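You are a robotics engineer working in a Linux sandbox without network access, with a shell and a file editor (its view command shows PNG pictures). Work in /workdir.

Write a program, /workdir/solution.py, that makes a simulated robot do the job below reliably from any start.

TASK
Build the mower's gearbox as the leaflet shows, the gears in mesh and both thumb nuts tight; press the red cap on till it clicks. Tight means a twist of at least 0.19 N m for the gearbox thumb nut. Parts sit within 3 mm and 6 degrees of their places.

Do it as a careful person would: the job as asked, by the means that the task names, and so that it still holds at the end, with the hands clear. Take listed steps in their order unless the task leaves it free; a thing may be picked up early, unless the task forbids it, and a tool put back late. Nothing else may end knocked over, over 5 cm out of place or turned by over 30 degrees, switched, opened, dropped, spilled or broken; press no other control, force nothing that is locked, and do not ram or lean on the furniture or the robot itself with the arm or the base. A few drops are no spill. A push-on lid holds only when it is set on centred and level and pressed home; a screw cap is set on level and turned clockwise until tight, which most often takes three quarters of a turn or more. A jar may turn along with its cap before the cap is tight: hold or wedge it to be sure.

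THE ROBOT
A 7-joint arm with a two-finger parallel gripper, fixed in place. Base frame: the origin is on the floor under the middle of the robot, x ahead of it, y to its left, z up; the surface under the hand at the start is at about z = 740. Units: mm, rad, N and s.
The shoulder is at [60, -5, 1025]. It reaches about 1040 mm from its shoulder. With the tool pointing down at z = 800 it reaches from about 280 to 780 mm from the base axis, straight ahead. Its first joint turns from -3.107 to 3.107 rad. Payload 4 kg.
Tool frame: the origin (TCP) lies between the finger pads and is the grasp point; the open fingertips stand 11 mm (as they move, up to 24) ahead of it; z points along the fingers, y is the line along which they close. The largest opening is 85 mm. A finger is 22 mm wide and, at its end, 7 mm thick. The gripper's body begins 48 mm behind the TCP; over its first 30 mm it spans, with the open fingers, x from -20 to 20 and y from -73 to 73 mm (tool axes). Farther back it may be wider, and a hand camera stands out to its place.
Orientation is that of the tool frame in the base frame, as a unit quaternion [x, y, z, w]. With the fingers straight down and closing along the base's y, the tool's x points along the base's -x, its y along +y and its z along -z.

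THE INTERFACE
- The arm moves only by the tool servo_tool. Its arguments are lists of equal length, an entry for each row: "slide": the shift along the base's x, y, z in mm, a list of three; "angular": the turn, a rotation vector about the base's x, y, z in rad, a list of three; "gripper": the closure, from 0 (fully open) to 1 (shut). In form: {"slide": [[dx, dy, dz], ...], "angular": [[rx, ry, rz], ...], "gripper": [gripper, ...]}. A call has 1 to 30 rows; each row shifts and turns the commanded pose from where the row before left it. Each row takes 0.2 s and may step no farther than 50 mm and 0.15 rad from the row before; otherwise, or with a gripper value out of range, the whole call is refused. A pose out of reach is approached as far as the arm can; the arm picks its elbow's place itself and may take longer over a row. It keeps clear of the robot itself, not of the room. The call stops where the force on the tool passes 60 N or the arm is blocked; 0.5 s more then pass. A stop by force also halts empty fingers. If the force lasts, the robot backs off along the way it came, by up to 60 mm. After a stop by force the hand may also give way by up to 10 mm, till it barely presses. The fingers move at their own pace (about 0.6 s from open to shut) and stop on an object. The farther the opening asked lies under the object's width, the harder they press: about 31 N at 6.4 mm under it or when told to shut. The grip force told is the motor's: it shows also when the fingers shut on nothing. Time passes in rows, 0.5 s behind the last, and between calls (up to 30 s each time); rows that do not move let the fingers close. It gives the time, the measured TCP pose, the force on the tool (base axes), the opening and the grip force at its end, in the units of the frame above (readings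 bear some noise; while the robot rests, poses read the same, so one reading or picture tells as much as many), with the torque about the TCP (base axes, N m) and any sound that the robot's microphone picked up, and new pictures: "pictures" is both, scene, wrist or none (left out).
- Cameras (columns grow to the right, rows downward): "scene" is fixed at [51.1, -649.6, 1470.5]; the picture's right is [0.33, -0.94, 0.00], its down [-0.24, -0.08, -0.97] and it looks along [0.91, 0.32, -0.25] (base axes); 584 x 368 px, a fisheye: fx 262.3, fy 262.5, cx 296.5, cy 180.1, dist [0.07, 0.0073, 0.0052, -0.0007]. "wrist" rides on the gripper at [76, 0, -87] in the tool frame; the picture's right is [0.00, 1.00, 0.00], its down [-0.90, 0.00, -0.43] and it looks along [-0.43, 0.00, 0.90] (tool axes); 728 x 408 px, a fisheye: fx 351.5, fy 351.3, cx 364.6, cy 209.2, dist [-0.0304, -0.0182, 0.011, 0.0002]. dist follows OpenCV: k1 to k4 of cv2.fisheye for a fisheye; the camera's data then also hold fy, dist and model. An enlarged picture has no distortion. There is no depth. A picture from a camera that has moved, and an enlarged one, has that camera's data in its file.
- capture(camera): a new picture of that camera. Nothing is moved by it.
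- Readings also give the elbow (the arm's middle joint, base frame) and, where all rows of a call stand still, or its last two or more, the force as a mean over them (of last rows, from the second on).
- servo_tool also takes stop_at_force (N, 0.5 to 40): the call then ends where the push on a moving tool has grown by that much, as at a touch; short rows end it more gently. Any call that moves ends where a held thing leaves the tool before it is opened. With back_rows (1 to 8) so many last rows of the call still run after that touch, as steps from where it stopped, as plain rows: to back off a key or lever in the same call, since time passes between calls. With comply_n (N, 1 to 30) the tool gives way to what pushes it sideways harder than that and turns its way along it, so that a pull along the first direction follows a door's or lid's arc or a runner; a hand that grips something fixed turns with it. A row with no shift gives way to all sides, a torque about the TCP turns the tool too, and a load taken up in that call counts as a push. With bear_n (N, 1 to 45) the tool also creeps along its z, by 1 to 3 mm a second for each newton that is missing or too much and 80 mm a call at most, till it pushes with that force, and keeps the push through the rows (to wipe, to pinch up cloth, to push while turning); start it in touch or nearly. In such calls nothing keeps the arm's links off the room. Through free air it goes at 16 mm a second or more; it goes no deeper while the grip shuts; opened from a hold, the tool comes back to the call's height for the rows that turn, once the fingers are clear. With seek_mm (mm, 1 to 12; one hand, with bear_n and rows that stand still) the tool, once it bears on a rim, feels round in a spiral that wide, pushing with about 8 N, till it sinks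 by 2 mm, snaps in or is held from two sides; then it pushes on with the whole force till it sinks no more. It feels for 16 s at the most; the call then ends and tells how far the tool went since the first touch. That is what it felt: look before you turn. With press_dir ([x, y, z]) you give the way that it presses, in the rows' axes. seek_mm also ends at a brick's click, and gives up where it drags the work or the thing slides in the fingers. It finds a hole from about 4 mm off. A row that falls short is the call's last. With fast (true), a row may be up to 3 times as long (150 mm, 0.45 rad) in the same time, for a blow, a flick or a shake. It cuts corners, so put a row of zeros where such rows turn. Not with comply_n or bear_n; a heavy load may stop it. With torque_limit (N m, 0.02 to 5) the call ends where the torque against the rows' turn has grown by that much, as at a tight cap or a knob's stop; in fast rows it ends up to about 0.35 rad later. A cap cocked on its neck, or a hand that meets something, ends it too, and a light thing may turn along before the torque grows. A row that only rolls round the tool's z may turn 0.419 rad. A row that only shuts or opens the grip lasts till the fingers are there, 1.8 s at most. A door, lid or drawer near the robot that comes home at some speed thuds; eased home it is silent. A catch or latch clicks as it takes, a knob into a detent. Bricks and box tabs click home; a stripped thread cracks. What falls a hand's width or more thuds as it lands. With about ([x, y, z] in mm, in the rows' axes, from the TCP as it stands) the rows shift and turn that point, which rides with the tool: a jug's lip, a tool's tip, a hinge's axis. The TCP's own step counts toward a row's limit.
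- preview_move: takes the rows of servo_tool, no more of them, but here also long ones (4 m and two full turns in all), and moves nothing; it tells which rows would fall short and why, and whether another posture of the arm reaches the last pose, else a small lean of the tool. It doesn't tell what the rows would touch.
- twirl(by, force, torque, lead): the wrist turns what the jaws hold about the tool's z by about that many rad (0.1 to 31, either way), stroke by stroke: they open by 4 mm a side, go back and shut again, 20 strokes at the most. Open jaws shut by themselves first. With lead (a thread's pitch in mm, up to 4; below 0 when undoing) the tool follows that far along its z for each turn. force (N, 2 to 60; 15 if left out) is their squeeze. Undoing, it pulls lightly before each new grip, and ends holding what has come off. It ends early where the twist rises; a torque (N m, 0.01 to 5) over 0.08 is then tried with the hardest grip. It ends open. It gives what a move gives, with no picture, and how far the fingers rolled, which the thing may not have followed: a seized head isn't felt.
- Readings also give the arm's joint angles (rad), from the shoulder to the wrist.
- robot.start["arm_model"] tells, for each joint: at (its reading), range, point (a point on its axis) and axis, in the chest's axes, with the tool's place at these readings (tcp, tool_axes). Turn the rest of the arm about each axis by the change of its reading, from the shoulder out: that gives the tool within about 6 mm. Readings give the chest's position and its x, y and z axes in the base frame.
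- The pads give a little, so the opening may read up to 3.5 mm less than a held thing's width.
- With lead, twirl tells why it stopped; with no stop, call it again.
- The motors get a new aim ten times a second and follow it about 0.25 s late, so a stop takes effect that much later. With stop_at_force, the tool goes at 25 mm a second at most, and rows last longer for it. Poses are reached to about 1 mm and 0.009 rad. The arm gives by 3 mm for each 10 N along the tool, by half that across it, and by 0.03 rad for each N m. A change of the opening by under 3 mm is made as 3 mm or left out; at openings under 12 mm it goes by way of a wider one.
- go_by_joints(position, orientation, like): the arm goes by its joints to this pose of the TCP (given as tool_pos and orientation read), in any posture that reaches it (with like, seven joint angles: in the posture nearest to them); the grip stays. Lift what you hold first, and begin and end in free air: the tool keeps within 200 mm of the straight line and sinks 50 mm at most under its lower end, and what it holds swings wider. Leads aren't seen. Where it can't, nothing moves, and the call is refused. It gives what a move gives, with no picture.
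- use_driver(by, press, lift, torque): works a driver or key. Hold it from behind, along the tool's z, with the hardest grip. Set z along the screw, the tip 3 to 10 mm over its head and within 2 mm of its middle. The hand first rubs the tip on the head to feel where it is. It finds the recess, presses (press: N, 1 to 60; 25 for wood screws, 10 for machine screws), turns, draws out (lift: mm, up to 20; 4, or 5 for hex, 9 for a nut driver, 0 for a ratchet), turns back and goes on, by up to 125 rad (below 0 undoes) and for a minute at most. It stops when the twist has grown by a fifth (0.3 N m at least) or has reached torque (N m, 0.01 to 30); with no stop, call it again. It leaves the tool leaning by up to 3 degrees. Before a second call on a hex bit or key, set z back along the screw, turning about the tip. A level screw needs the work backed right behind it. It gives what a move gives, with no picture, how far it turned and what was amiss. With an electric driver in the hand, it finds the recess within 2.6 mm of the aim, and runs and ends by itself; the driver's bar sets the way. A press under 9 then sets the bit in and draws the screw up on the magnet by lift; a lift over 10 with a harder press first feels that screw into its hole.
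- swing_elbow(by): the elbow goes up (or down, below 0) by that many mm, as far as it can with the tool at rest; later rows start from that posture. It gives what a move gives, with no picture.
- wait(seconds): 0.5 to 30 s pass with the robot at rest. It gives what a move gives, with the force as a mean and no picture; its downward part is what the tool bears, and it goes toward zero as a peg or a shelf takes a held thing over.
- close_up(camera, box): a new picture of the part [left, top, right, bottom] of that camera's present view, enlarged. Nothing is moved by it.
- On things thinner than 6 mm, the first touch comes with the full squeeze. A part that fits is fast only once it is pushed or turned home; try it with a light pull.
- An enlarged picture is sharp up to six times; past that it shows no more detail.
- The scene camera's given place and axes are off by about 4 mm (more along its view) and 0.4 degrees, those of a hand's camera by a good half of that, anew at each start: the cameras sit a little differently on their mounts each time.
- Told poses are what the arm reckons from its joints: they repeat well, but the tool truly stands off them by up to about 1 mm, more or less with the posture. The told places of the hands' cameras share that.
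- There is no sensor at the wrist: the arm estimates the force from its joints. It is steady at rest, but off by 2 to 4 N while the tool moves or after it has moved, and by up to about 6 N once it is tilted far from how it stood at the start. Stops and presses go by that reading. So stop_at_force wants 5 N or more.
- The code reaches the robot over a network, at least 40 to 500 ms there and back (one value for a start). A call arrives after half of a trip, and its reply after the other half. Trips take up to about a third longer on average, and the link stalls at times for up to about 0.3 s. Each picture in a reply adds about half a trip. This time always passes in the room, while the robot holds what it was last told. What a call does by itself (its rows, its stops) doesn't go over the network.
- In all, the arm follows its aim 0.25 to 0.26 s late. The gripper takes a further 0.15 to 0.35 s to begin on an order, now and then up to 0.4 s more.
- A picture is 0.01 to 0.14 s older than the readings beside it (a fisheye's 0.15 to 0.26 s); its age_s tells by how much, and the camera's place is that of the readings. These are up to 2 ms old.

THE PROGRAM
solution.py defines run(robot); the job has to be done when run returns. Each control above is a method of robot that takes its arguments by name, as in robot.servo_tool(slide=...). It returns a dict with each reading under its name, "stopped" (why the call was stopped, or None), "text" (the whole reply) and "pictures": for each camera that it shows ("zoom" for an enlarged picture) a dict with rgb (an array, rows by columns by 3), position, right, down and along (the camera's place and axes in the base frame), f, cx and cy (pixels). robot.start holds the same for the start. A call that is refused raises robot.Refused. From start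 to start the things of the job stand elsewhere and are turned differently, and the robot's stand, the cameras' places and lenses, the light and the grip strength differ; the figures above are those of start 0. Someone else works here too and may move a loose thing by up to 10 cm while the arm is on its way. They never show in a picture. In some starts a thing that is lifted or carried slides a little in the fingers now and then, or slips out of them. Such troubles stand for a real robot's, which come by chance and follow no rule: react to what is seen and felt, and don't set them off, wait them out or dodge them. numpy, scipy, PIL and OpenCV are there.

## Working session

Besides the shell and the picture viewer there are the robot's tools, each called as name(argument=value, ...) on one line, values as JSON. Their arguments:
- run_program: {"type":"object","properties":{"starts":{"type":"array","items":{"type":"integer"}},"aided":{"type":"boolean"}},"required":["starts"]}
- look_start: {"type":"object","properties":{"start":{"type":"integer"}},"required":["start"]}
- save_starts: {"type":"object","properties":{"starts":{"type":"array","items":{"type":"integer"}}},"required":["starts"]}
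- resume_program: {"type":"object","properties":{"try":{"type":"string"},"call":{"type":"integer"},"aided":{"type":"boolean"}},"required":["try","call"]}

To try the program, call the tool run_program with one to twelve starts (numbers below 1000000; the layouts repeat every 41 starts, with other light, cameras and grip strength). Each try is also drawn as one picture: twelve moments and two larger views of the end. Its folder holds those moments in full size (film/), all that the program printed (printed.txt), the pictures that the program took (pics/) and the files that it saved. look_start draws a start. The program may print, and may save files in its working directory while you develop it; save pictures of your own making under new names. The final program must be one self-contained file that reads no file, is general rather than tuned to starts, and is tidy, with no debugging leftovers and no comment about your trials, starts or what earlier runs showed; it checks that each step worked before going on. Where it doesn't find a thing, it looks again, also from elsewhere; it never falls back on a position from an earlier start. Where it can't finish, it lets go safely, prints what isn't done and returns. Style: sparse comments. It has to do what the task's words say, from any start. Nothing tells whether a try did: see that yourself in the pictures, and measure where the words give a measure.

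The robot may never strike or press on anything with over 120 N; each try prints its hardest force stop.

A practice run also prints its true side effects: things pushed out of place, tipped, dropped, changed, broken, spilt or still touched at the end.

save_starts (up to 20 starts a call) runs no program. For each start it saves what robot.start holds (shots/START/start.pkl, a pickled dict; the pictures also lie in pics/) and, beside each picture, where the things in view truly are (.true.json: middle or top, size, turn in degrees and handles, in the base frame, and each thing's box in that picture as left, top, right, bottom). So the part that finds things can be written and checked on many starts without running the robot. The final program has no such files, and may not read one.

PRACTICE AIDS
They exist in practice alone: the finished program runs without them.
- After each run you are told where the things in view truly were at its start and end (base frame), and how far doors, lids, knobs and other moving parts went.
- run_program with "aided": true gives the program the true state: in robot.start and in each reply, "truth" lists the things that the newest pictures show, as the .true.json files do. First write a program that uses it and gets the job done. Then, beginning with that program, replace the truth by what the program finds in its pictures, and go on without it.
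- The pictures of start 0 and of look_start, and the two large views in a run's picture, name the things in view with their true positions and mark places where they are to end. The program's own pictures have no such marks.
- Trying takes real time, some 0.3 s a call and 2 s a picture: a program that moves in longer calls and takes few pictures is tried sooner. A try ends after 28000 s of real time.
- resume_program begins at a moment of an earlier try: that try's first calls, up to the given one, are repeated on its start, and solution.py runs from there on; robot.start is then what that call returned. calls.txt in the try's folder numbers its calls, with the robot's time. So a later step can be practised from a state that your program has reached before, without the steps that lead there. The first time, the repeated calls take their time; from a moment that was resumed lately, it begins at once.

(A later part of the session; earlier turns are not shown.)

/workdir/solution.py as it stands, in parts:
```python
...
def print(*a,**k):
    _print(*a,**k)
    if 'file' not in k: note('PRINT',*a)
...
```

```bash
cd /workdir && cat dev/mk.sh && dev/mk.sh && wc -l solution.py && python -c "import ast,sys; ast.parse(open('solution.py').read()); print('ok')" && diff <(cat dev/final_v1.py) solution.py | head -200
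```

```text
#!/bin/bash
# usage: mk.sh [extra files...]  -> solution.py
cd /workdir
first=1
: > solution.py
for f in dev/src/*.py "$@"; do
  [ $first = 1 ] || echo >> solution.py
  first=0
  cat $f >> solution.py
done
python -m py_compile solution.py && wc -l solution.py
2443 solution.py
2443 solution.py
ok
1274a1275,1281
>     @staticmethod
>     def colouring(kind, views, points):
>         """How much each point has the colour of the cover or the rack, in the view where it has most."""
>         colour = COLOURS.index(MODELS[kind].stripes[0][0])
>         return np.max([np.zeros(len(points))] + [view.likeness[view.pixels(view.project(points), 2), colour] * view.shows(points)
>                                                  for view in views], 0)
> 
1276c1283
<         """Looks for the cover or the rack where its colour is densest."""
---
>         """Looks for the cover or the rack on the bench, where its colour is densest."""
1278d1284
<         colour = COLOURS.index(model.stripes[0][0])
1281,1284c1287
<         coloured = np.zeros(len(points), np.float32)
<         for view in views:
<             coloured = np.maximum(coloured, view.likeness[view.pixels(view.project(points), 2), colour] * view.shows(points))
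<         density = cv2.GaussianBlur(coloured.reshape(shape), (0, 0), 4.5).ravel()
---
>         density = cv2.GaussianBlur(self.colouring(kind, views, points).reshape(shape), (0, 0), 4.5).ravel()
1294a1298,1322
>     def find_leaning_cover(self):
>         """Looks for the cover in every attitude in which it may have come down on the housing."""
>         model = MODELS["cover"]
>         views = self.survey((self.housing.pose((u, -50, 800)), 450, 240, None, 0.0, SAFE_Z) for u in (-50, 100, 250))
>         points = self.housing.pose(grid(np.arange(-200, 400, 8), np.arange(BENCH[2], 140, 8), (800,)))
>         green = points[self.colouring("cover", views, points) > 180]
>         if len(green) < 100:
>             return
>         green = green[np.linalg.norm(green - np.median(green, 0), axis=1) < 185]
>         centre = green.mean(0)
>         yaw = heading(np.linalg.svd(green - centre, full_matrices=False)[2][0])
>         ground = HeightMap([block for thing in self.fixed for block in thing.blocks], centre - 300, centre + 300, 2.0, BENCH_Z)
>         tops, underside, rough = ground.grown(4), grid(np.arange(-60, 261, 10), span(70, 10), (0,)), []
>         underside = underside[model.relief.at(underside) > 0]
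>         for end, twist, pitch, roll in grid((0, PI), span(0.16, 0.08), span(0.5, 0.1), span(1.2, 0.15)):
>             R = turn(UP * (yaw + end + twist)) @ turn(EY * pitch) @ turn(EX * roll)
>             pose, shifts = Pose(centre - R @ model.centre, R), patch(40, 8)
>             shifts[:, 2] = (ground.at(pose(underside) + shifts[:, None], tops) - pose(underside)[:, 2]).max(1)
>             values, _ = match(views, model, pose, shifts, 10)
>             rough.append((values.max(), pose.moved(shifts[values.argmax()])))
>         poses = [refine(views, model, pose, 2 * FREE, 15) for _, pose in sorted(rough, key=lambda guess: -guess[0])[:20]]
>         value, pose = search(views, model, poses, patch(4, 2), 2, spread=FREE)
>         if value > max([SURE] + [cover.trust for cover in self.of_kind("cover")]):
>             self.loose = [thing for thing in self.loose if thing.kind != "cover"] + [Thing("cover", pose, value)]
> 
1582c1610,1612
<             if kind not in STOCK:
---
>             if kind == "cover":
>                 self.find_leaning_cover()
>                 yield
1644a1675
> FLAT_PARTS = ("double gear", "bronze gear", "cover")
1706,1707c1737,1738
<         self.level = Pose(thing.pose.p) @ thing.pose.inv if "gear" in thing.kind else Pose()
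<         self.itself = Clearance([self.level(block) for block in thing.blocks] * taking, thing.centre, thing.model.size / 2 + 15)
---
>         self.level = Pose(thing.pose.p) @ thing.pose.inv if thing.kind in FLAT_PARTS else Pose()
>         self.itself = Clearance([self.level(block) for block in thing.blocks] * taking, self.level(thing.centre), thing.model.size / 2 + 15)
2350a2382,2383
>         if not self.arm.clicked:
>             raise Failed("the red cap did not click")
```

run_program(starts=[36,37,38,39,40], aided=false)

```text
start 36: the program ran to its end; ended at 1909 s after 784 calls; force stops 0; side effects: none; picture: runs/050_start36/film.png
truly, at the start (base frame, mm): bronze bushing middle [592.0, 90.0, 751.0], turned -19.0 degrees; plain shaft middle [417.0, -346.0, 788.0], turned -93.0 degrees; dowel pin middle [435.0, -217.0, 762.0], turned -68.0 degrees; bronze bushing middle [513.0, 148.0, 751.0], turned -157.0 degrees; plain shaft middle [415.0, -389.0, 788.0], turned -93.0 degrees; dowel pin middle [488.0, -305.0, 754.0], turned -83.0 degrees; short spacer middle [422.0, 241.0, 744.0], turned -121.0 degrees; double gear middle [552.0, 407.0, 752.0], turned -75.0 degrees; long spacer middle [242.0, 427.0, 751.0], turned 143.0 degrees; long spacer middle [489.0, 322.0, 751.0], turned 35.0 degrees; double gear middle [243.0, 175.0, 752.0], turned -142.0 degrees; short spacer middle [431.0, 144.0, 744.0], turned 139.0 degrees; input shaft middle [516.0, -540.0, 794.0], turned 40.0 degrees; output shaft middle [598.0, -229.0, 780.0], turned 21.0 degrees; bronze gear middle [265.0, -326.0, 749.0], turned -114.0 degrees; gearbox cover middle [298.0, -69.0, 752.0], turned -87.0 degrees
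truly, at the end (base frame, mm): plain shaft middle [470.0, -30.0, 794.0], turned 147.0 degrees; dowel pin middle [409.0, -10.0, 829.0], turned -37.0 degrees; plain shaft middle [470.0, -90.0, 794.0], turned 177.0 degrees; dowel pin middle [531.0, -165.0, 829.0], turned -173.0 degrees; output shaft middle [470.0, -150.0, 796.0], turned -53.0 degrees; gearbox cover middle [470.0, -70.0, 838.0], turned -90.0 degrees; belt pulley middle [470.0, 30.0, 845.0], turned 115.0 degrees; gearbox thumb nut middle [470.0, -217.0, 847.0], turned 72.0 degrees; gearbox thumb nut middle [470.0, 77.0, 847.0], turned -130.0 degrees; red shaft cap middle [470.0, 31.0, 862.0], turned -161.0 degrees; gearbox leaflet middle [757.0, -50.0, 873.0], turned -93.0 degrees
Trouble: the bushing is no longer where it was.
The gearbox is built.

start 37: the program ran to its end; ended at 3158 s after 1238 calls; force stops 0; side effects: none; picture: runs/050_start37/film.png
truly, at the start (base frame, mm): bronze bushing middle [399.0, 310.0, 751.0], turned 150.0 degrees; plain shaft middle [492.0, -305.0, 788.0], turned -90.0 degrees; dowel pin middle [576.0, -216.0, 762.0], turned -34.0 degrees; bronze bushing middle [468.0, 370.0, 751.0], turned -62.0 degrees; plain shaft middle [492.0, -348.0, 788.0], turned -90.0 degrees; dowel pin middle [654.0, -416.0, 754.0], turned 64.0 degrees; short spacer middle [414.0, 131.0, 744.0], turned -56.0 degrees; double gear middle [543.0, 277.0, 752.0], turned 0.0 degrees; long spacer middle [493.0, 172.0, 751.0], turned 73.0 degrees; long spacer middle [630.0, -20.0, 751.0], turned 5.0 degrees; double gear middle [286.0, 133.0, 752.0], turned 13.0 degrees; short spacer middle [342.0, 236.0, 744.0], turned 171.0 degrees; input shaft middle [467.0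, -564.0, 794.0], turned -97.0 degrees; output shaft middle [621.0, -470.0, 780.0], turned -126.0 degrees; bronze gear middle [345.0, -393.0, 749.0], turned 19.0 degrees; gearbox cover middle [344.0, -106.0, 752.0], turned -85.0 degrees
truly, at the end (base frame, mm): plain shaft middle [520.0, -30.0, 794.0], turned 136.0 degrees; dowel pin middle [459.0, -10.0, 829.0], turned -54.0 degrees; plain shaft middle [520.0, -90.0, 794.0], turned 178.0 degrees; dowel pin middle [581.0, -165.0, 829.0], turned 34.0 degrees; output shaft middle [520.0, -150.0, 796.0], turned -170.0 degrees; gearbox cover middle [520.0, -70.0, 838.0], turned -90.0 degrees; belt pulley middle [520.0, 30.0, 845.0], turned -141.0 degrees; gearbox thumb nut middle [520.0, -217.0, 847.0], turned 75.0 degrees; gearbox thumb nut middle [520.0, 77.0, 847.0], turned 73.0 degrees; red shaft cap middle [520.0, 30.0, 862.0], turned 144.0 degrees; gearbox leaflet middle [803.0, -102.0, 873.0], turned -90.0 degrees
Trouble: the double gear slipped out of the fingers.
Trouble: the thumb nut slipped out of the fingers.
The gearbox is built.

start 38: the program ran to its end; ended at 4061 s after 1766 calls; force stops 0; side effects: none; picture: runs/050_start38/film.png
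truly, at the start (base frame, mm): bronze bushing middle [514.0, 190.0, 751.0], turned -140.0 degrees; plain shaft middle [425.0, -361.0, 788.0], turned -85.0 degrees; dowel pin middle [584.0, -211.0, 754.0], turned 65.0 degrees; bronze bushing middle [587.0, -137.0, 751.0], turned 71.0 degrees; plain shaft middle [429.0, -403.0, 788.0], turned -85.0 degrees; dowel pin middle [594.0, -180.0, 754.0], turned -25.0 degrees; short spacer middle [379.0, 84.0, 744.0], turned -50.0 degrees; double gear middle [550.0, 325.0, 752.0], turned -6.0 degrees; long spacer middle [337.0, 396.0, 751.0], turned -28.0 degrees; long spacer middle [582.0, 147.0, 751.0], turned -103.0 degrees; double gear middle [409.0, 260.0, 752.0], turned 163.0 degrees; short spacer middle [573.0, 202.0, 744.0], turned 53.0 degrees; input shaft middle [549.0, -477.0, 794.0], turned 36.0 degrees; output shaft middle [367.0, -641.0, 780.0], turned 4.0 degrees; bronze gear middle [280.0, -401.0, 749.0], turned -115.0 degrees; gearbox cover middle [315.0, -146.0, 752.0], turned -89.0 degrees
truly, at the end (base frame, mm): bronze bushing middle [470.0, -200.0, 767.0], turned 175.0 degrees; plain shaft middle [470.0, -80.0, 794.0], turned 141.0 degrees; plain shaft middle [470.0, -140.0, 794.0], turned -169.0 degrees; dowel pin middle [531.0, -215.0, 829.0], turned -115.0 degrees; double gear middle [685.0, -16.0, 783.0], turned -102.0 degrees; long spacer middle [337.0, 396.0, 751.0], turned -28.0 degrees; long spacer middle [470.0, -140.0, 781.0], turned -148.0 degrees; double gear middle [470.0, -80.0, 791.0], turned 55.0 degrees; short spacer middle [573.0, 202.0, 744.0], turned 53.0 degrees; input shaft middle [469.0, -19.0, 810.0], turned -129.0 degrees; output shaft middle [470.0, -200.0, 796.0],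 turned -11.0 degrees; bronze gear middle [280.0, -401.0, 749.0], turned -115.0 degrees; gearbox cover middle [315.0, -146.0, 752.0], turned -89.0 degrees; belt pulley middle [588.0, -298.0, 749.0], turned 53.0 degrees; gearbox thumb nut middle [550.0, 298.0, 756.0], turned 86.0 degrees; gearbox thumb nut middle [373.0, 294.0, 756.0], turned -90.0 degrees
Trouble: the double gear slipped out of the fingers.
Trouble: the thumb nut slipped out of the fingers.
Stopped, as a step kept failing. Not fitted: double gear, bronze gear, long spacer, short spacer, cover, thumb nut, thumb nut, pulley, red cap.

start 39: the program ran to its end; ended at 2760 s after 1063 calls; force stops 0; side effects: none; picture: runs/050_start39/film.png
truly, at the start (base frame, mm): bronze bushing middle [505.0, 569.0, 751.0], turned -174.0 degrees; plain shaft middle [487.0, -65.0, 788.0], turned -85.0 degrees; dowel pin middle [460.0, 177.0, 762.0], turned -159.0 degrees; bronze bushing middle [562.0, 362.0, 751.0], turned 74.0 degrees; plain shaft middle [490.0, -108.0, 788.0], turned -85.0 degrees; dowel pin middle [327.0, -156.0, 754.0], turned -161.0 degrees; short spacer middle [412.0, 354.0, 744.0], turned 149.0 degrees; double gear middle [540.0, 648.0, 752.0], turned 86.0 degrees; long spacer middle [346.0, 456.0, 751.0], turned -168.0 degrees; double gear middle [323.0, 559.0, 752.0], turned -117.0 degrees; short spacer middle [461.0, 491.0, 744.0], turned 93.0 degrees; input shaft middle [662.0, 131.0, 762.0], turned 89.0 degrees; output shaft middle [558.0, -180.0, 780.0], turned -122.0 degrees; bronze gear middle [350.0, -66.0, 749.0], turned -93.0 degrees; gearbox cover middle [344.0, 161.0, 752.0], turned -88.0 degrees; belt pulley middle [643.0, -140.0, 749.0],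 turned 76.0 degrees
truly, at the end (base frame, mm): plain shaft middle [520.0, 220.0, 794.0], turned 141.0 degrees; dowel pin middle [581.0, 85.0, 829.0], turned -126.0 degrees; plain shaft middle [520.0, 160.0, 794.0], turned -174.0 degrees; dowel pin middle [459.0, 240.0, 829.0], turned 139.0 degrees; output shaft middle [520.0, 100.0, 796.0], turned 163.0 degrees; gearbox cover middle [520.0, 180.0, 838.0], turned -90.0 degrees; belt pulley middle [520.0, 280.0, 845.0], turned -7.0 degrees; gearbox thumb nut middle [520.0, 327.0, 847.0], turned 56.0 degrees; gearbox thumb nut middle [520.0, 33.0, 847.0], turned -99.0 degrees; red shaft cap middle [520.0, 280.0, 862.0], turned -53.0 degrees; gearbox leaflet middle [802.0, 148.0, 873.0], turned -88.0 degrees
Trouble: the input shaft slipped out of the fingers.
The gearbox is built.

start 40: the program ran to its end; ended at 1928 s after 789 calls; force stops 0; side effects: none; picture: runs/050_start40/film.png
truly, at the start (base frame, mm): bronze bushing middle [149.0, 469.0, 751.0], turned 161.0 degrees; plain shaft middle [619.0, 130.0, 788.0], turned -44.0 degrees; dowel pin middle [714.0, 278.0, 754.0], turned -117.0 degrees; bronze bushing middle [35.0, 607.0, 751.0], turned 137.0 degrees; plain shaft middle [650.0, 100.0, 788.0], turned -44.0 degrees; dowel pin middle [768.0, 189.0, 754.0], turned 67.0 degrees; short spacer middle [388.0, 633.0, 744.0], turned -40.0 degrees; double gear middle [313.0, 710.0, 752.0], turned -31.0 degrees; long spacer middle [207.0, 520.0, 751.0], turned -146.0 degrees; long spacer middle [407.0, 566.0, 751.0], turned 124.0 degrees; double gear middle [222.0, 397.0, 752.0], turned 148.0 degrees; short spacer middle [474.0, 504.0, 744.0], turned 0.0 degrees; input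 shaft middle [774.0, 133.0, 755.0], turned 129.0 degrees; output shaft middle [569.0, 186.0, 788.0], turned -106.0 degrees; bronze gear middle [532.0, 8.0, 749.0], turned 65.0 degrees; gearbox cover middle [368.0, 198.0, 752.0], turned -45.0 degrees
truly, at the end (base frame, mm): plain shaft middle [460.0, 347.0, 794.0], turned -81.0 degrees; dowel pin middle [402.0, 318.0, 829.0], turned 168.0 degrees; plain shaft middle [502.0, 304.0, 794.0], turned -89.0 degrees; dowel pin middle [598.0, 294.0, 829.0], turned -9.0 degrees; output shaft middle [545.0, 262.0, 796.0], turned -72.0 degrees; gearbox cover middle [488.0, 318.0, 838.0], turned -45.0 degrees; belt pulley middle [417.0, 389.0, 845.0], turned -3.0 degrees; gearbox thumb nut middle [592.0, 214.0, 847.0], turned 114.0 degrees; gearbox thumb nut middle [384.0, 422.0, 847.0], turned -72.0 degrees; red shaft cap middle [417.0, 389.0, 862.0], turned -174.0 degrees; gearbox leaflet middle [682.0, 498.0, 873.0], turned -44.0 degrees
Trouble: the dowel pin slipped out of the fingers.
Trouble: the double gear slipped out of the fingers.
The gearbox is built.
```

```bash
cd /workdir && cp solution.py dev/final_v2.py && ls runs/050_start38 | head; cat runs/050_start38/printed.txt; ls runs/050_start38/pics | wc -l; ls runs/050_start38/film; head -5 runs/050_start38/calls.txt
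```

```text
calls.txt
film
film.png
pics
printed.txt
solution.py
Trouble: the double gear slipped out of the fingers.
Trouble: the thumb nut slipped out of the fingers.
Stopped, as a step kept failing. Not fitted: double gear, bronze gear, long spacer, short spacer, cover, thumb nut, thumb nut, pulley, red cap.
854
00_0s.png
01_84s.png
02_166s.png
03_365s.png
04_704s.png
05_970s.png
06_1345s.png
07_1678s.png
08_2325s.png
09_3219s.png
10_3571s.png
11_4061s.png
1 1.3 s servo_tool
2 2.3 s swing_elbow
3 8.1 s servo_tool
4 9.5 s servo_tool
5 9.7 s close_up
```

View /workdir/runs/050_start38/film.png

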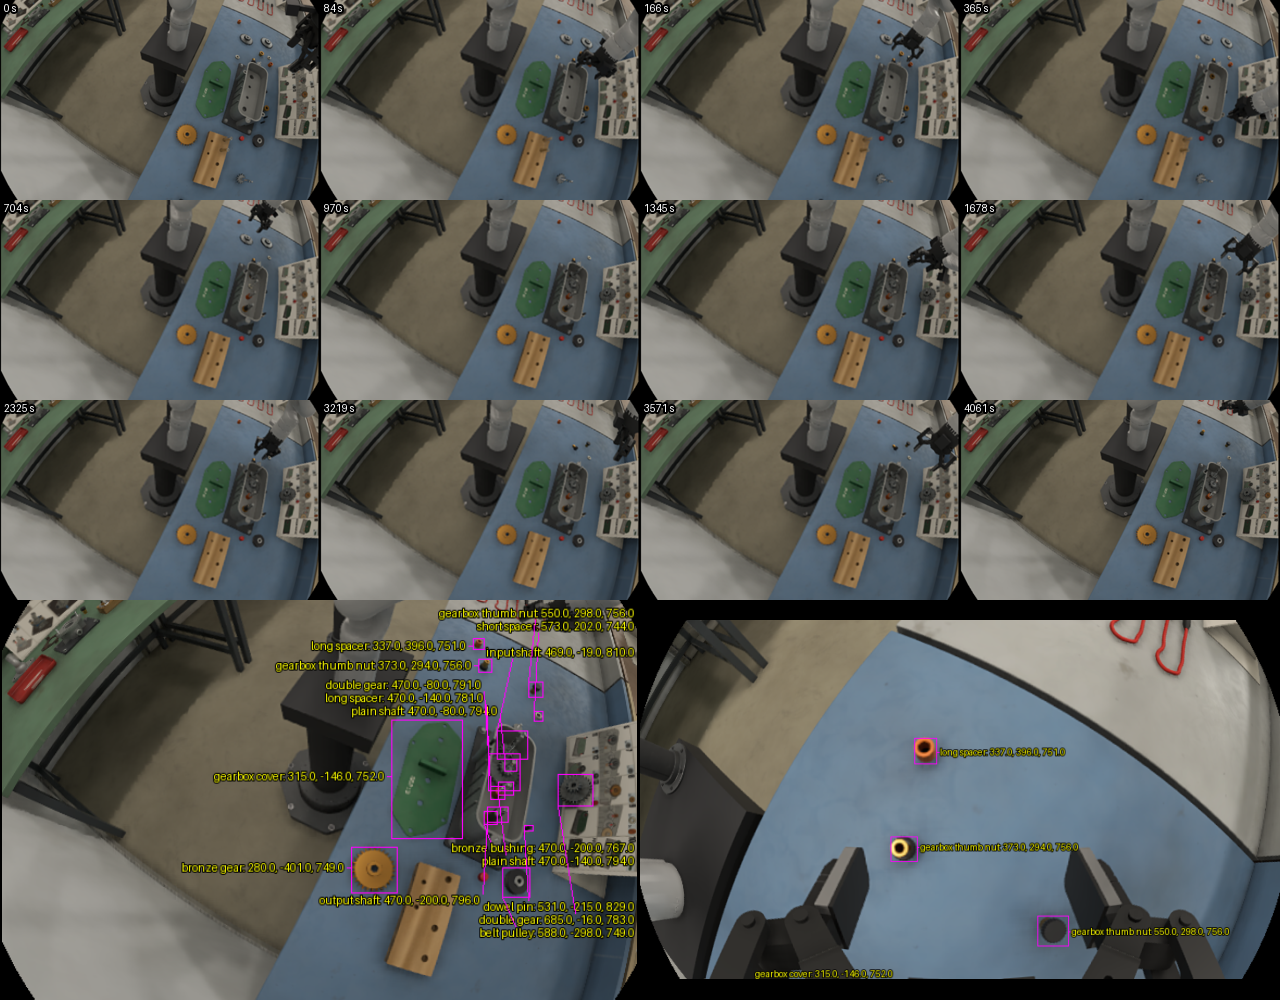

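```bash
cd /workdir && sed -n 1,420p solution.py
```

```text
"""Builds the mower gearbox as its leaflet shows, guided by the hand camera."""
import re
from contextlib import suppress
from functools import cached_property, lru_cache, partial

import cv2
import numpy as np
from scipy.spatial.transform import Rotation

PI = np.pi
EX, EY, UP = np.eye(3)
BENCH_Z, PLATE_Z, FLOOR_Z, RIM_Z = 740.0, 748.0, 770.0, 826.0


class Failed(Exception):
    """A step did not work."""


# ---------------------------------------------------------------- geometry

def vec(*values):
    return np.array(values, float)


def unit(v):
    return v / (np.linalg.norm(v, axis=-1, keepdims=True) + 1e-12)


def wrap(angle, period=2 * PI):
    return (angle + period / 2) % period - period / 2


def turn(rotvec):
    return cv2.Rodrigues(np.asarray(rotvec, float))[0]


def rotvec_of(R):
    return Rotation.from_matrix(R).as_rotvec()


def heading(v):
    return np.arctan2(v[1], v[0])


def polar(radius, angle, z=0.0):
    return np.stack(np.broadcast_arrays(radius * np.cos(angle), radius * np.sin(angle), z), -1)


def grid(*axes):
    return np.stack(np.meshgrid(*axes, indexing="ij"), -1).reshape(-1, len(axes)).astype(float)


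def span(half, step):
    n = int(round(half / step))
    return np.arange(-n, n + 1) * step


class Pose:
    def __init__(self, p=(0, 0, 0), R=None):
        self.p = np.array(p, float)
        self.R = np.eye(3) if R is None else R

    @staticmethod
    def flat(x, y, z, yaw=0.0):
        return Pose((x, y, z), turn(UP * yaw))

    def __call__(self, points):
        return np.asarray(points, float) @ self.R.T + self.p

    def __matmul__(self, other):
        return Pose(self(other.p), self.R @ other.R)

    @property
    def inv(self):
        return Pose(-self.R.T @ self.p, self.R.T)

    @property
    def axis(self):
        return self.R[:, 2]

    @property
    def yaw(self):
        return heading(self.R[:, 0])

    def moved(self, shift):
        return Pose(self.p + shift, self.R)

    def turned(self, rotvec, about):
        R = turn(rotvec)
        return Pose(about + R @ (self.p - about), R @ self.R)


def raised(pose, z, spin=0.0):
    """The upright pose brought to a height and turned about its axis."""
    return pose.moved(UP * (z - pose.p[2])) @ Pose.flat(0, 0, 0, spin)


def ring(centre, radius, step):
    angle = np.linspace(0, 2 * PI, int(np.clip(2 * PI * radius / step, 10, 96)), endpoint=False)
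    return polar(radius, angle) + centre, polar(1.0, angle + PI / 2)


def polyline(corners, step):
    points, tangents = [], []
    for a, b in zip(corners[:-1], corners[1:]):
        n = max(1, int(np.linalg.norm(b - a) / step))
        points.append(a + (b - a) * ((np.arange(n) + 0.5) / n)[:, None])
        tangents.append(np.tile(unit(b - a), (n, 1)))
    return np.vstack(points), np.vstack(tangents)


def join(pieces):
    return tuple(np.concatenate(column) for column in zip(*pieces))


def rounded_box(x0, x1, y0, y1, radius, facets=6):
    middles = [(x1 - radius, y1 - radius), (x0 + radius, y1 - radius), (x0 + radius, y0 + radius), (x1 - radius, y0 + radius)]
    return np.vstack([polar(radius, (k + np.linspace(0, 1, facets + 1)) * PI / 2)[:, :2] + middle
                      for k, middle in enumerate(middles)])


def rectangle(x0, x1, y0, y1):
    return np.array([(x0, y0), (x1, y0), (x1, y1), (x0, y1)], float)


def circle(x, y, radius):
    return polar(radius, np.arange(24) * PI / 12)[:, :2] + (x, y)


def level(outline, z):
    return np.c_[outline, np.full(len(outline), z)]


def loop(outline, z):
    return level(np.vstack([outline, outline[:1]]), z)


def prism(outline, z0, z1):
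    return np.vstack([level(outline, z0), level(outline, z1)])


def fill(image, points, value):
    hull = cv2.convexHull(np.round(np.clip(points, -2e4, 2e4) * 8).astype(np.int32))
    cv2.fillConvexPoly(image, hull, value, shift=3)


def disc(radius):
    return cv2.getStructuringElement(cv2.MORPH_ELLIPSE, (2 * int(round(radius)) + 1,) * 2)


class HeightMap:
    def __init__(self, blocks, low, high, cell, ground):
        self.low, self.cell = np.array(low[:2], float), cell
        self.z = np.full(((np.array(high[:2]) - self.low) / cell + 1).astype(int)[::-1], ground, np.float32)
        for block in sorted(blocks, key=lambda b: b[:, 2].max()):
            fill(self.z, (block[:, :2] - self.low) / cell, float(block[:, 2].max()))

    def at(self, points, z=None):
        cells = np.round((points[..., :2] - self.low) / self.cell).astype(int)
        cells = np.clip(cells, 0, np.array(self.z.shape[::-1]) - 1)
        return (self.z if z is None else z)[cells[..., 1], cells[..., 0]]

    def clears(self, points, shifts):
        """Which shifts leave all the points above the heights."""
        moved = points + shifts[:, None]
        return (moved[..., 2] > self.at(moved)).all(1)

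    def grown(self, margin):
        return cv2.dilate(self.z, disc(margin / self.cell))


# ---------------------------------------------------------------- part models

COLOURS = ("brass", "orange", "red", "cream", "black", "steel", "green", "wood", "bench")


class Solid:
    clarity = 1.0  # how much of its outline shows in a good picture; polish and teeth lower it

    def marks(self, eye):
        return *self.edges(eye, self.size / 24), *self.skin(eye, self.size / 18)

    def hides(self, points, eye):
        """Which points the solid hides from the eye, all in its own axes."""
        way = unit(eye - points)
        middle = np.sum((self.centre - points) * way, 1)
        near = np.maximum(middle - self.size / 2, self.slack)
        far = np.minimum(middle + self.size / 2, np.linalg.norm(eye - points, axis=1))
        steps = near[:, None] + np.maximum(far - near, 0)[:, None] * np.linspace(0, 1, 48) ** 2
        return self.holds(points[:, None] + way[:, None] * steps[..., None]).any(1)


class Shape(Solid):
    """A turned part. The outline runs out along the bottom, up and back in along the top;
    each corner is (radius, height, colour of the next face[, "hex"])."""
    slack = 0.25

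    def __init__(self, outline, teeth=(), clarity=1.0):
        self.clarity = clarity
        self.rz = np.array([c[:2] for c in outline], float)
        self.colours = [c[2] for c in outline]
        self.hexagonal = [len(c) > 3 for c in outline]
        self.teeth = teeth
        self.height = self.rz[:, 1].max()
        self.radius = max([self.rz[:, 0].max()] + [t[2] for t in teeth])
        self.size = np.hypot(self.height, 2 * self.radius)
        self.centre = vec(0, 0, self.height / 2)
        self.run = np.roll(self.rz, -1, 0) - self.rz
        self.normal = unit(self.run[:, ::-1] * (1, -1))
        section = np.zeros((int(self.height * 10) + 3, int(self.radius * 10) + 3), np.uint8)
        cv2.fillPoly(section, [np.round((self.rz * 10 + (0, 1)) * 8).astype(np.int32)], 1, shift=3)
        for _, root, tip, z0, z1 in teeth:
            section[int(z0 * 10) + 5:int(z1 * 10) - 20, int(root * 10) - 3:int(tip * 10) - 20] = 1
        self.section = section.astype(bool)

    def holds(self, q):
        rows = np.clip(np.round(q[..., 2] * 10 + 1).astype(int), 0, self.section.shape[0] - 1)
        cols = np.minimum(np.round(np.hypot(q[..., 0], q[..., 1]) * 10).astype(int), self.section.shape[1] - 1)
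        return self.section[rows, cols]

    @cached_property
    def blocks(self):
        """Convex pieces that make up the envelope."""
        levels = np.unique(np.round(np.r_[self.hull[:, 1], np.arange(0, self.height, 14)]))
        pieces = []
        for z0, z1 in zip(levels[:-1], levels[1:]):
            radius = self.width_at(z0 + 0.45, z1 - 0.55) / 2
            if pieces and abs(pieces[-1][0] - radius) < 0.8 and z1 - pieces[-1][1] < 17:
                radius, z0 = max(radius, pieces[-1][0]), pieces.pop()[1]
            pieces.append((radius, z0, z1))
        return [prism(circle(0, 0, radius), z0, z1) for radius, z0, z1 in pieces]

    @cached_property
    def kernel(self):
        """Points a little way inside the envelope."""
        return np.vstack([polar(self.width_at(z, z) / 2 - 2.5, np.arange(6) * PI / 3, z)
                          for z in np.linspace(2.5, self.height - 2.5, int(self.height / 10) + 2)])

    def edges(self, eye, step):
        """Points and tangents of the round edges and silhouettes that show from the eye."""
        pieces = []
        for i, (r, z) in enumerate(self.rz):
            if r == 0:
                continue
            if not self.hexagonal[i]:
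                P, T = ring(UP * z, r, step)
                out = unit(self.normal[i] + self.normal[i - 1])
                pieces.append((P, T, np.cross(T, UP) * out[0] + UP * out[1]))
            (dr, dz), (nr, nz) = self.run[i], self.normal[i]
            if dz > 2 and not (self.hexagonal[i] and self.hexagonal[(i + 1) % len(self.rz)]):
                cosine = (r * nr - nz * (eye[2] - z)) / (nr * np.hypot(*eye[:2]) + 1e-9)
                for side in (-1, 1) if abs(cosine) < 0.95 else ():
                    a = heading(eye) + side * np.arccos(cosine)
                    P, T = polyline(np.array([polar(r, a, z), polar(r + dr, a, z + dz)]), step)
                    pieces.append((P, T, np.tile(polar(nr, a, nz), (len(P), 1))))
        P, T, out = join(pieces)
        show = ~self.hides(P + 0.2 * out, eye)
        return P[show], T[show]

    def skin(self, eye, step):
        """Surface points that show from the eye, with their colours."""
        pieces = []
        for (r, z), (dr, dz), (nr, nz), colour in zip(self.rz, self.run, self.normal, self.colours):
            length = np.hypot(dr, dz)
            if colour is None or length < 2:
                continue
            n = max(1, int(length / step))
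            for t in (np.arange(n) + 0.5) / n:
                P, T = ring(UP * (z + t * dz), r + t * dr, step)
                out = np.cross(T, UP) * nr + UP * nz
                facing = np.sum(out * unit(eye - P), 1) > 0.3
                pieces.append((P[facing] + 0.15 * out[facing], np.full(facing.sum(), COLOURS.index(colour))))
        P, colour = join(pieces)
        show = ~self.hides(P, eye)
        return P[show], colour[show]

    @lru_cache(maxsize=4096)
    def stock_marks(self, slope, nearness):
        eye, step = turn(EY * slope * 0.05)[:, 2] * 1.2 ** nearness + self.centre, max(self.size / 24, 2.0)
        return *self.edges(eye, step), *self.skin(eye, 1.3 * step)

    def marks(self, eye):
        """Sparse edges and skin, for scoring many poses."""
        way = eye - self.centre
        P, T, S, colour = self.stock_marks(round(np.arccos(unit(way)[2]) / 0.05), round(np.log(np.linalg.norm(way)) / np.log(1.2)))
        R = turn(UP * -heading(way))
        return P @ R, T @ R, S @ R, colour

    def tooth_edges(self, which):
        count, root, tip, _, z = self.teeth[which]
        flank = np.array([(root + 0.8, 1.9, z - 2.5), (tip - 3.2, 1.7, z - 2.5), (tip - 0.2, 0.6, z - 2.5)])
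        ridge = np.array([(root + 0.5, 0, z), (tip - 1.2, 0, z)])
        P, T = join([polyline(line, 1.0) for line in (flank, flank * (1, -1, 1), ridge)])
        spins = [turn(UP * 2 * PI * k / count) for k in range(count)]
        return join([(P @ R.T, T @ R.T) for R in spins])

    def hex_edges(self):
        rings = [(r, z) for (r, z), flag in zip(self.rz, self.hexagonal) if flag]
        r, z = max(rings, key=lambda c: (round(c[0], 1), c[1]))
        corners = polar(r / np.cos(PI / 6), np.arange(7) * PI / 3, z)
        return join([polyline(corners, 0.5)] + [polyline(np.array([c, c - 6 * UP]), 1.0) for c in corners[:6]])

    @cached_property
    def hull(self):
        """(radius, height) corners of the envelope, teeth included."""
        return np.vstack([self.rz] + [[(t[2], t[3]), (t[2], t[4])] for t in self.teeth])

    def width_at(self, z0, z1):
        rows = self.section[max(int(z0 * 10) + 1, 1):int(z1 * 10) + 2]
        radius = np.flatnonzero(rows.any(0)).max(initial=0) / 10
        return 2 * max([radius] + [t[2] for t in self.teeth if t[3] < z1 and t[4] > z0])

    def lowest(self, tilt):
        """Height of the lowest point over the origin, with the axis so far from upright."""
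        return np.min(self.hull[:, 1] * np.cos(tilt) - self.hull[:, 0] * np.sin(tilt))

    def resting(self, x, y, z, tilt=0.0, yaw=0.0):
        R = turn(UP * yaw) @ turn(EY * tilt)
        foot = R @ self.centre * (1, 1, 0)
        return Pose(vec(x, y, z - self.lowest(tilt)) - foot, R)


def sleeve(colour, height):
    return Shape([(7.53, 0, colour), (10.47, 0, colour), (10.95, 0.5, colour), (10.95, height - 0.5, colour),
                  (10.47, height, colour), (7.53, height, colour), (6.22, height - 1.3, None), (6.22, 1.3, colour)])


def pin(colour, radius, height, bevel, clarity):
    return Shape([(0, 0, colour), (radius - bevel, 0, colour), (radius, bevel, colour),
                  (radius, height - bevel, colour), (radius - bevel, height, colour), (0, height, None)], (), clarity)


SHAPES = {
    "bushing": Shape([(7.0, 0, "brass"), (9.0, 0, "brass"), (9.92, 1, "brass"), (9.92, 14, "brass"),
                      (13.94, 14, "brass"), (13.94, 21.5, "brass"), (13.5, 22, "brass"), (7.67, 22, "brass"),
                      (6.17, 20.5, None), (6.17, 0.8, "brass")]),
    "dowel pin": pin("black", 4, 28, 1.2, 1.0),
    "plain shaft": pin("steel", 6, 80, 1.8, 0.72),
    "output shaft": Shape([(0, 0, "steel"), (4.5, 0, "steel"), (5.95, 1.5, "steel"), (5.95, 22.3, "black"),
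                           (10.43, 22.3, "black"), (10.43, 48.5, "black"), (7, 48.5, "steel", "hex"),
                           (7, 66, "steel", "hex"), (5.95, 68.5, "steel", "hex"), (5.95, 68.6, "steel"),
                           (6, 78.1, "steel"), (4.24, 80, "steel"), (0, 80, None)]),
    "input shaft": Shape([(0, 0, "steel"), (4.5, 0, "steel"), (5.95, 1.5, "steel"), (5.95, 22, "steel"),
                          (14.05, 22, None), (14.05, 33.8, "steel"), (5.95, 33.8, "steel"), (5.95, 81.5, "steel"),
                          (4.75, 81.5, "steel", "hex"), (4.75, 96.6, "steel", "hex"), (3.53, 99, "steel", "hex"),
                          (3.53, 99.1, "steel"), (3.53, 107, "steel"), (2.5, 108, "steel"), (0, 108, None)],
                         teeth=[(12, 14.25, 20.7, 22, 33.8)], clarity=0.7),
    "short spacer": sleeve("cream", 9),
    "long spacer": sleeve("orange", 22),
    "double gear": Shape([(7.45, 0, "steel"), (38.1, 0, None), (38.1, 10, "steel"), (14.2, 10, None),
                          (14.2, 24, "steel"), (7.45, 24, "steel"), (6.2, 22.7, None), (6.2, 1.3, "steel")],
                         teeth=[(28, 38.25, 44.7, 0, 10), (12, 14.25, 20.7, 10, 24)], clarity=0.78),
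    "bronze gear": Shape([(7.3, 0, "brass", "hex"), (37.9, 0, None), (37.9, 10, "brass"), (14.95, 10, "brass"),
                          (14.95, 18.2, "brass"), (14.2, 19, "brass"), (7.3, 19, None, "hex")],
                         teeth=[(28, 38.25, 44.7, 0, 10)], clarity=0.85),
    "thumb nut": Shape([(5.35, 0, "brass"), (8.47, 0, "brass"), (8.96, 0.5, "brass"), (8.96, 20, "black"),
                        (12.7, 20, "black"), (12.7, 30.9, "black"), (11.65, 32, "black"), (0, 32, None),
                        (0, 18, None), (4.27, 18, None), (4.27, 1.1, "brass")], clarity=0.85),
    "pulley": Shape([(5, 0, "black", "hex"), (28, 0, None), (28, 1.55, "black"), (20, 7, "black"),
                     (28, 12.45, None), (27.95, 14, "black"), (12.2, 14, "steel"), (12.2, 17, "steel"),
                     (11.37, 17.8, "steel"), (5, 17.8, None, "hex")]),
    "red cap": Shape([(3.6, 0, "red"), (9.9, 0, "red"), (9.9, 9, "red"), (9.5, 9, "red"), (9.5, 12.5, "red"),
                      (0, 12.5, None), (0, 9, None), (3.6, 9, None)]),
}



class Fixture(Solid):
    """A larger thing: convex blocks, edge lines, round edges (x, y, z, radius) and coloured lines."""
    slack = 0.0
    teeth = ()

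    def __init__(self, blocks, lines, rounds=(), stripes=()):
        self.blocks, self.lines, self.rounds, self.stripes = blocks, lines, rounds, stripes
        low, high = np.vstack(blocks).min(0), np.vstack(blocks).max(0)
        self.centre, self.size = (low + high) / 2, np.linalg.norm(high - low)
        self.relief = HeightMap(blocks, low - 3, high + 3, 1.0, -1e3)
        self.core = cv2.erode(self.relief.z, np.ones((3, 3), np.uint8))
        self.bottom = low[2]

    def holds(self, q):
        return (q[..., 2] < self.relief.at(q, self.core) - 0.6) & (q[..., 2] > self.bottom)

    @lru_cache(maxsize=None)
    def all_edges(self, step):
        return join([polyline(line, step) for line in self.lines]
                    + [ring(vec(x, y, z), radius, step / 2) for x, y, z, radius in self.rounds])

    def edges(self, eye, step):
        P, T = self.all_edges(max(round(step), 1))
        show = ~self.hides(P, eye)
        return P[show], T[show]

    def skin(self, eye, step):
        pieces = [(polyline(line, step)[0], COLOURS.index(colour)) for colour, line in self.stripes]
        P, colour = join([(P, np.full(len(P), colour)) for P, colour in pieces])
        show = ~self.hides(P, eye)
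        return P[show], colour[show]


AXLES = (0.0, 60.0, 120.0, 180.0)
STUDS = (-47.0, 247.0)
DOWELS = ((40.0, -60.9), (195.0, 60.9))
STUD_Z = 840.0


def housing_model():
    outer, inner = rounded_box(-39, 239, -56.1, 56.1, 32), rounded_box(-33.9, 233.9, -50.95, 50.95, 27)
    plate = rounded_box(-72, 272, -74, 74, 6)
    walls = [prism(np.vstack([outer[[k - 1, k]], inner[[k - 1, k]]]), PLATE_Z, RIM_Z) for k in range(len(outer))]
    blocks = [prism(plate, BENCH_Z, PLATE_Z), prism(outer, PLATE_Z, FLOOR_Z)]
    blocks += [prism(rectangle(u - 1.5, u + 1.5, -59.3, -55), PLATE_Z, 820) for u in (80, 114, 148, 182)]
    blocks += [prism(circle(*at, 9.7), PLATE_Z, RIM_Z) for at in DOWELS]
    blocks += [prism(circle(u, 0, r), PLATE_Z, z) for u in STUDS for r, z in ((12, RIM_Z), (4, STUD_Z))]
    blocks += [prism(circle(u, v, 8), PLATE_Z, PLATE_Z + 7) for u in (-58, 258) for v in (-60, 60)]
    rounds = [(u, 0, FLOOR_Z, r) for u, r in zip(AXLES, (11.45, 7.4, 7.4, 11.45))]
    rounds += [(*at, RIM_Z, r) for at in DOWELS for r in (4.03, 9.7)] + [(u, 0, RIM_Z, 12) for u in STUDS]
    return Fixture(walls + blocks, [loop(outer, RIM_Z), loop(inner, RIM_Z), loop(plate, PLATE_Z - 0.5)], rounds,
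                   [("steel", loop((outer + inner) / 2, RIM_Z)), ("steel", loop(rectangle(-15, 215, -25, 25), FLOOR_Z))])
```

View /workdir/runs/050_start38/film/05_970s.png

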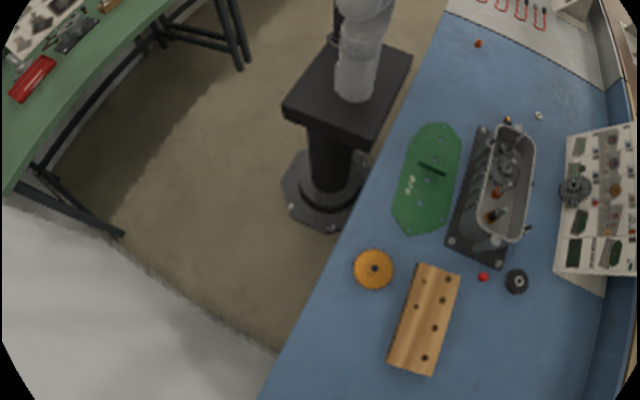

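```bash
cd /workdir && wc -c dev/src/*.py && grep -n "^class \|^def \|^    def \|^# ---" solution.py | sed -n 60,330p | awk -F'[:(]' '{printf "%s:%s; ", $1, $2}' | sed 's/    def //g'
```

```text
  4901 dev/src/10_geom.py
 10784 dev/src/20_shape.py
  5703 dev/src/22_fixtures.py
  3175 dev/src/25_hand.py
 14819 dev/src/30_view.py
  7237 dev/src/50_arm.py
  5870 dev/src/55_motion.py
 30140 dev/src/60_world.py
  5985 dev/src/70_grip.py
  5792 dev/src/75_hand.py
 12548 dev/src/78_fetch.py
 14308 dev/src/80_build.py
121262 total
368:class Fixture; 373:__init__; 381:holds; 385:all_edges; 389:edges; 394:skin; 407:def housing_model; 422:def cover_model; 436:def rack_model; 443:def leaflet_model; 446:frame; 466:class Thing; 467:__init__; 473:centre; 477:tilt; 481:freedom; 486:blocks; 489:hides; 497:# ---------------------------------------------------------------- the hand; 506:def facing; 511:def fingertip; 516:def finger_plates; 529:def box_skin; 541:def hand_points; 552:def hand_widths; 559:def hand_hides; 570:# ---------------------------------------------------------------- pictures; 575:def sample; 580:def ramp; 584:class Camera; 587:__init__; 592:mount; 596:class View; 597:__init__; 608:pose; 612:eye; 615:project; 620:on_plane; 626:scale; 630:inside; 633:pixels; 639:trace; 646:tone; 650:halved; 654:hues; 660:likeness; 681:shows; 689:silhouette; 701:foreground; 711:field; 722:agreement; 729:snap; 747:def fit; 783:def match; 809:def visible_edges; 810:edges; 817:def refine; 823:place; 829:def score; 835:def search; 848:def phase; 863:def patch; 867:def spun; 872:# ---------------------------------------------------------------- the arm; 878:class Arm; 879:__init__; 892:pose; 896:opening; 900:force; 903:azimuth; 906:wrist; 909:joints; 919:ease; 925:within_reach; 938:swing; 956:call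; 964:rows; 976:stretch; 981:follow; 991:go; 994:shift; 997:bear_down; 1000:set_opening; 1006:is_at; 1010:viewpoint; 1014:look; 1035:class Clearance; 1039:__init__; 1043:__call__; 1051:blocks_sight; 1058:class Pilot; 1061:__init__; 1064:rise; 1068:untwist; 1083:route; 1108:travel; 1126:view_from; 1148:# ---------------------------------------------------------------- what is on the bench; 1161:class World; 1162:__init__; 1170:things; 1173:others; 1176:obstacles; 1184:find_housing; 1202:survey; 1210:overview; 1215:calibrate; 1236:of_kind; 1239:unfitted; 1242:is_surplus; 1250:furniture; 1253:on_bench; 1257:balance; 1266:find_leaflet; 1276:colouring; 1282:find_board; 1298:find_leaning_cover; 1323:find_racked_shafts; 1332:ground; 1337:footing; 1349:perches; 1355:rough_guesses; 1379:polish; 1393:strays; 1405:identify; 1428:collides; 1438:forget; 1442:recheck; 1457:review; 1472:take_stock; 1486:close_views; 1494:inspect; 1502:can_rest; 1511:distinctness; 1519:examine; 1562:circuit; 1569:hunt; 1590:doubtful; 1596:searches; 1631:reconsider; 1638:gather; 1651:free_places; 1667:# ---------------------------------------------------------------- holding parts; 1679:class Lost; 1683:class Hold; 1686:__init__; 1690:lean; 1695:def holds; 1713:def end_holds; 1726:def spins; 1730:class Site; 1733:__init__; 1742:tilts; 1745:rate; 1766:class Plan; 1767:__init__; 1771:def plan_carry; 1786:def cheapest; 1792:class Gripper; 1795:__init__; 1801:middle; 1806:carried; 1810:foot; 1815:height; 1818:check_held; 1832:move; 1837:carry; 1843:locate; 1853:take; 1889:sight; 1907:look_at_held; 1911:release; 1917:back_off; 1926:class Porter; 1929:__init__; 1932:source; 1949:choose; 1964:resting_sites; 1984:put_down; 1995:put_aside; 2006:clear; 2012:make_room; 2021:shift_cover; 2039:ways_out; 2051:drags; 2072:dislodge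; 2091:uncover; 2100:fetch; 2122:fetch_cover; 2136:put_back; 2145:# ---------------------------------------------------------------- the build; 2147:class Seat; 2151:__init__; 2172:def persist; 2185:class Builder; 2186:__init__; 2192:pose_of; 2195:angle_of; 2207:gates; 2221:present; 2236:lower; 2239:descend; 2257:engage; 2270:insert; 2295:place; 2312:find_at; 2331:screw; 2342:hand_over; 2349:tighten; 2372:press_cap; 2385:settle; 2403:recover; 2408:install; 2419:withdraw; 2431:def run; 
```

```bash
cd /workdir && sed -n 420,470p solution.py; ls dev
```

```text
def cover_model():
    outline = np.array([(-60, 0), (-58.5, 6), (-30, 45.8), (-22.5, 52), (-13, 55.5), (195, 71), (200, 69.5), (230, 46),
                        (258.3, 6.3), (260, 0), (258.3, -6.3), (230, -46), (222.7, -51.7), (213, -55.5), (39.5, -71),
                        (-15, -55), (-22.7, -51.8), (-30, -45.8), (-58.5, -6)])
    handle = rectangle(84, 96, -35, 35)
    rounds = [(u, 0, 5, 6.45) for u in AXLES] + [(u, 0, 5, 4.56) for u in STUDS] + [(*at, 5, 4.2) for at in DOWELS]
    return Fixture([prism(outline, 0, 5), prism(handle, 5, 24)], [loop(outline, 5), loop(rectangle(85, 95, -34, 34), 24)], rounds,
                   [("green", loop((outline - (100, 0)) * (0.86, 0.7) + (100, 0), 5))])


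RACK = ((0, 0), (42, 0))
RACK_TOP, RACK_DEPTH = 24.0, 16.0


def rack_model():
    outline = rectangle(-16, 188, -68, 24)
    rounds = [(x, 0, RACK_TOP, 6.3) for x in (0, 42, 98, 158)] + [(x, -48, RACK_TOP, 4.1) for x in (20, 70)]
    return Fixture([prism(outline, 0, RACK_TOP)], [loop(outline, RACK_TOP)], rounds,
                   [("wood", loop(rectangle(-8, 180, -60, 16), RACK_TOP))])


def leaflet_model():
    width, lean, height = 210.0, 152.0, 262.0

    def frame(margin):
        k = margin / np.hypot(lean, height)
        return np.array([(x * (width - margin), t * lean, t * height) for x, t in ((-1, 1), (-1, k), (1, k), (1, 1))])

    strips = [np.vstack([grid((-width, width), (y,), (0, y / lean * height)) for y in (y0, y0 + lean / 19)])
              for y0 in np.arange(19) * lean / 19]
    stand = prism(rectangle(-width - 10, width + 10, 45, 200), 0, 6)
    model = Fixture(strips + [stand], [frame(0)], (), [("steel", frame(5)), ("bench", frame(0)[1:3] - 6 * EY)])
    model.core = model.core - 25
    return model


MODELS = {**SHAPES, "housing": housing_model(), "cover": cover_model(), "rack": rack_model(), "leaflet": leaflet_model()}


FLAT = vec(8, 8, 0.02, 2e-4, 2e-4, 0.3)
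LYING = vec(6, 6, 0.5, 0.03, 0.03, 0.3)
FREE = vec(6, 6, 4, 0.2, 0.2, 0.3)


class Thing:
    def __init__(self, kind, pose, trust=1.0):
        self.kind, self.model, self.pose, self.trust = kind, MODELS[kind], pose, trust
        self.inspected = False
        self.examined_as, self.misses = set(), []
a.png
b.png
ba.py
c.png
c1.py
c2.py
cal24.pkl
cal24b.pkl
devlib.py
dims.py
dims2.py
dr.py
dv.py
e1.py
e2.py
e3.py
e4.py
ed.py
ev.sh
final_v1.py
final_v2.py
h2.py
h3.py
h4.py
h5.py
hand1.py
leaf.png
lg.sh
m_scene_0.png
m_scene_12.png
m_scene_18.png
m_scene_6.png
m_wrist_0.png
m_wrist_12.png
m_wrist_18.png
m_wrist_6.png
mk.sh
mk11.sh
mkres.sh
mont.py
n1.py
n2.py
n3.py
n4.py
p1.py
p10.py
p11.py
p2.py
p3.py
p4.py
p5.py
p6.py
p7.py
p8.py
p9.py
rect.py
s1.py
s2.py
s3.py
s4.py
s5.py
scatter.png
sm.sh
src
src_v1
src_v2
src_v3
src_v4
src_v5
t1.py
t10.py
t11.py
t12.py
t13.py
t14.py
t15.py
t16.pkl
t16.py
t2.py
t20.py
t21.py
t22.py
t23.py
t24.py
t25.py
t3.py
t4.py
t5.py
t6.py
t7.py
t8.py
t9.py
tri.py
tstat.py
xlib.py
```

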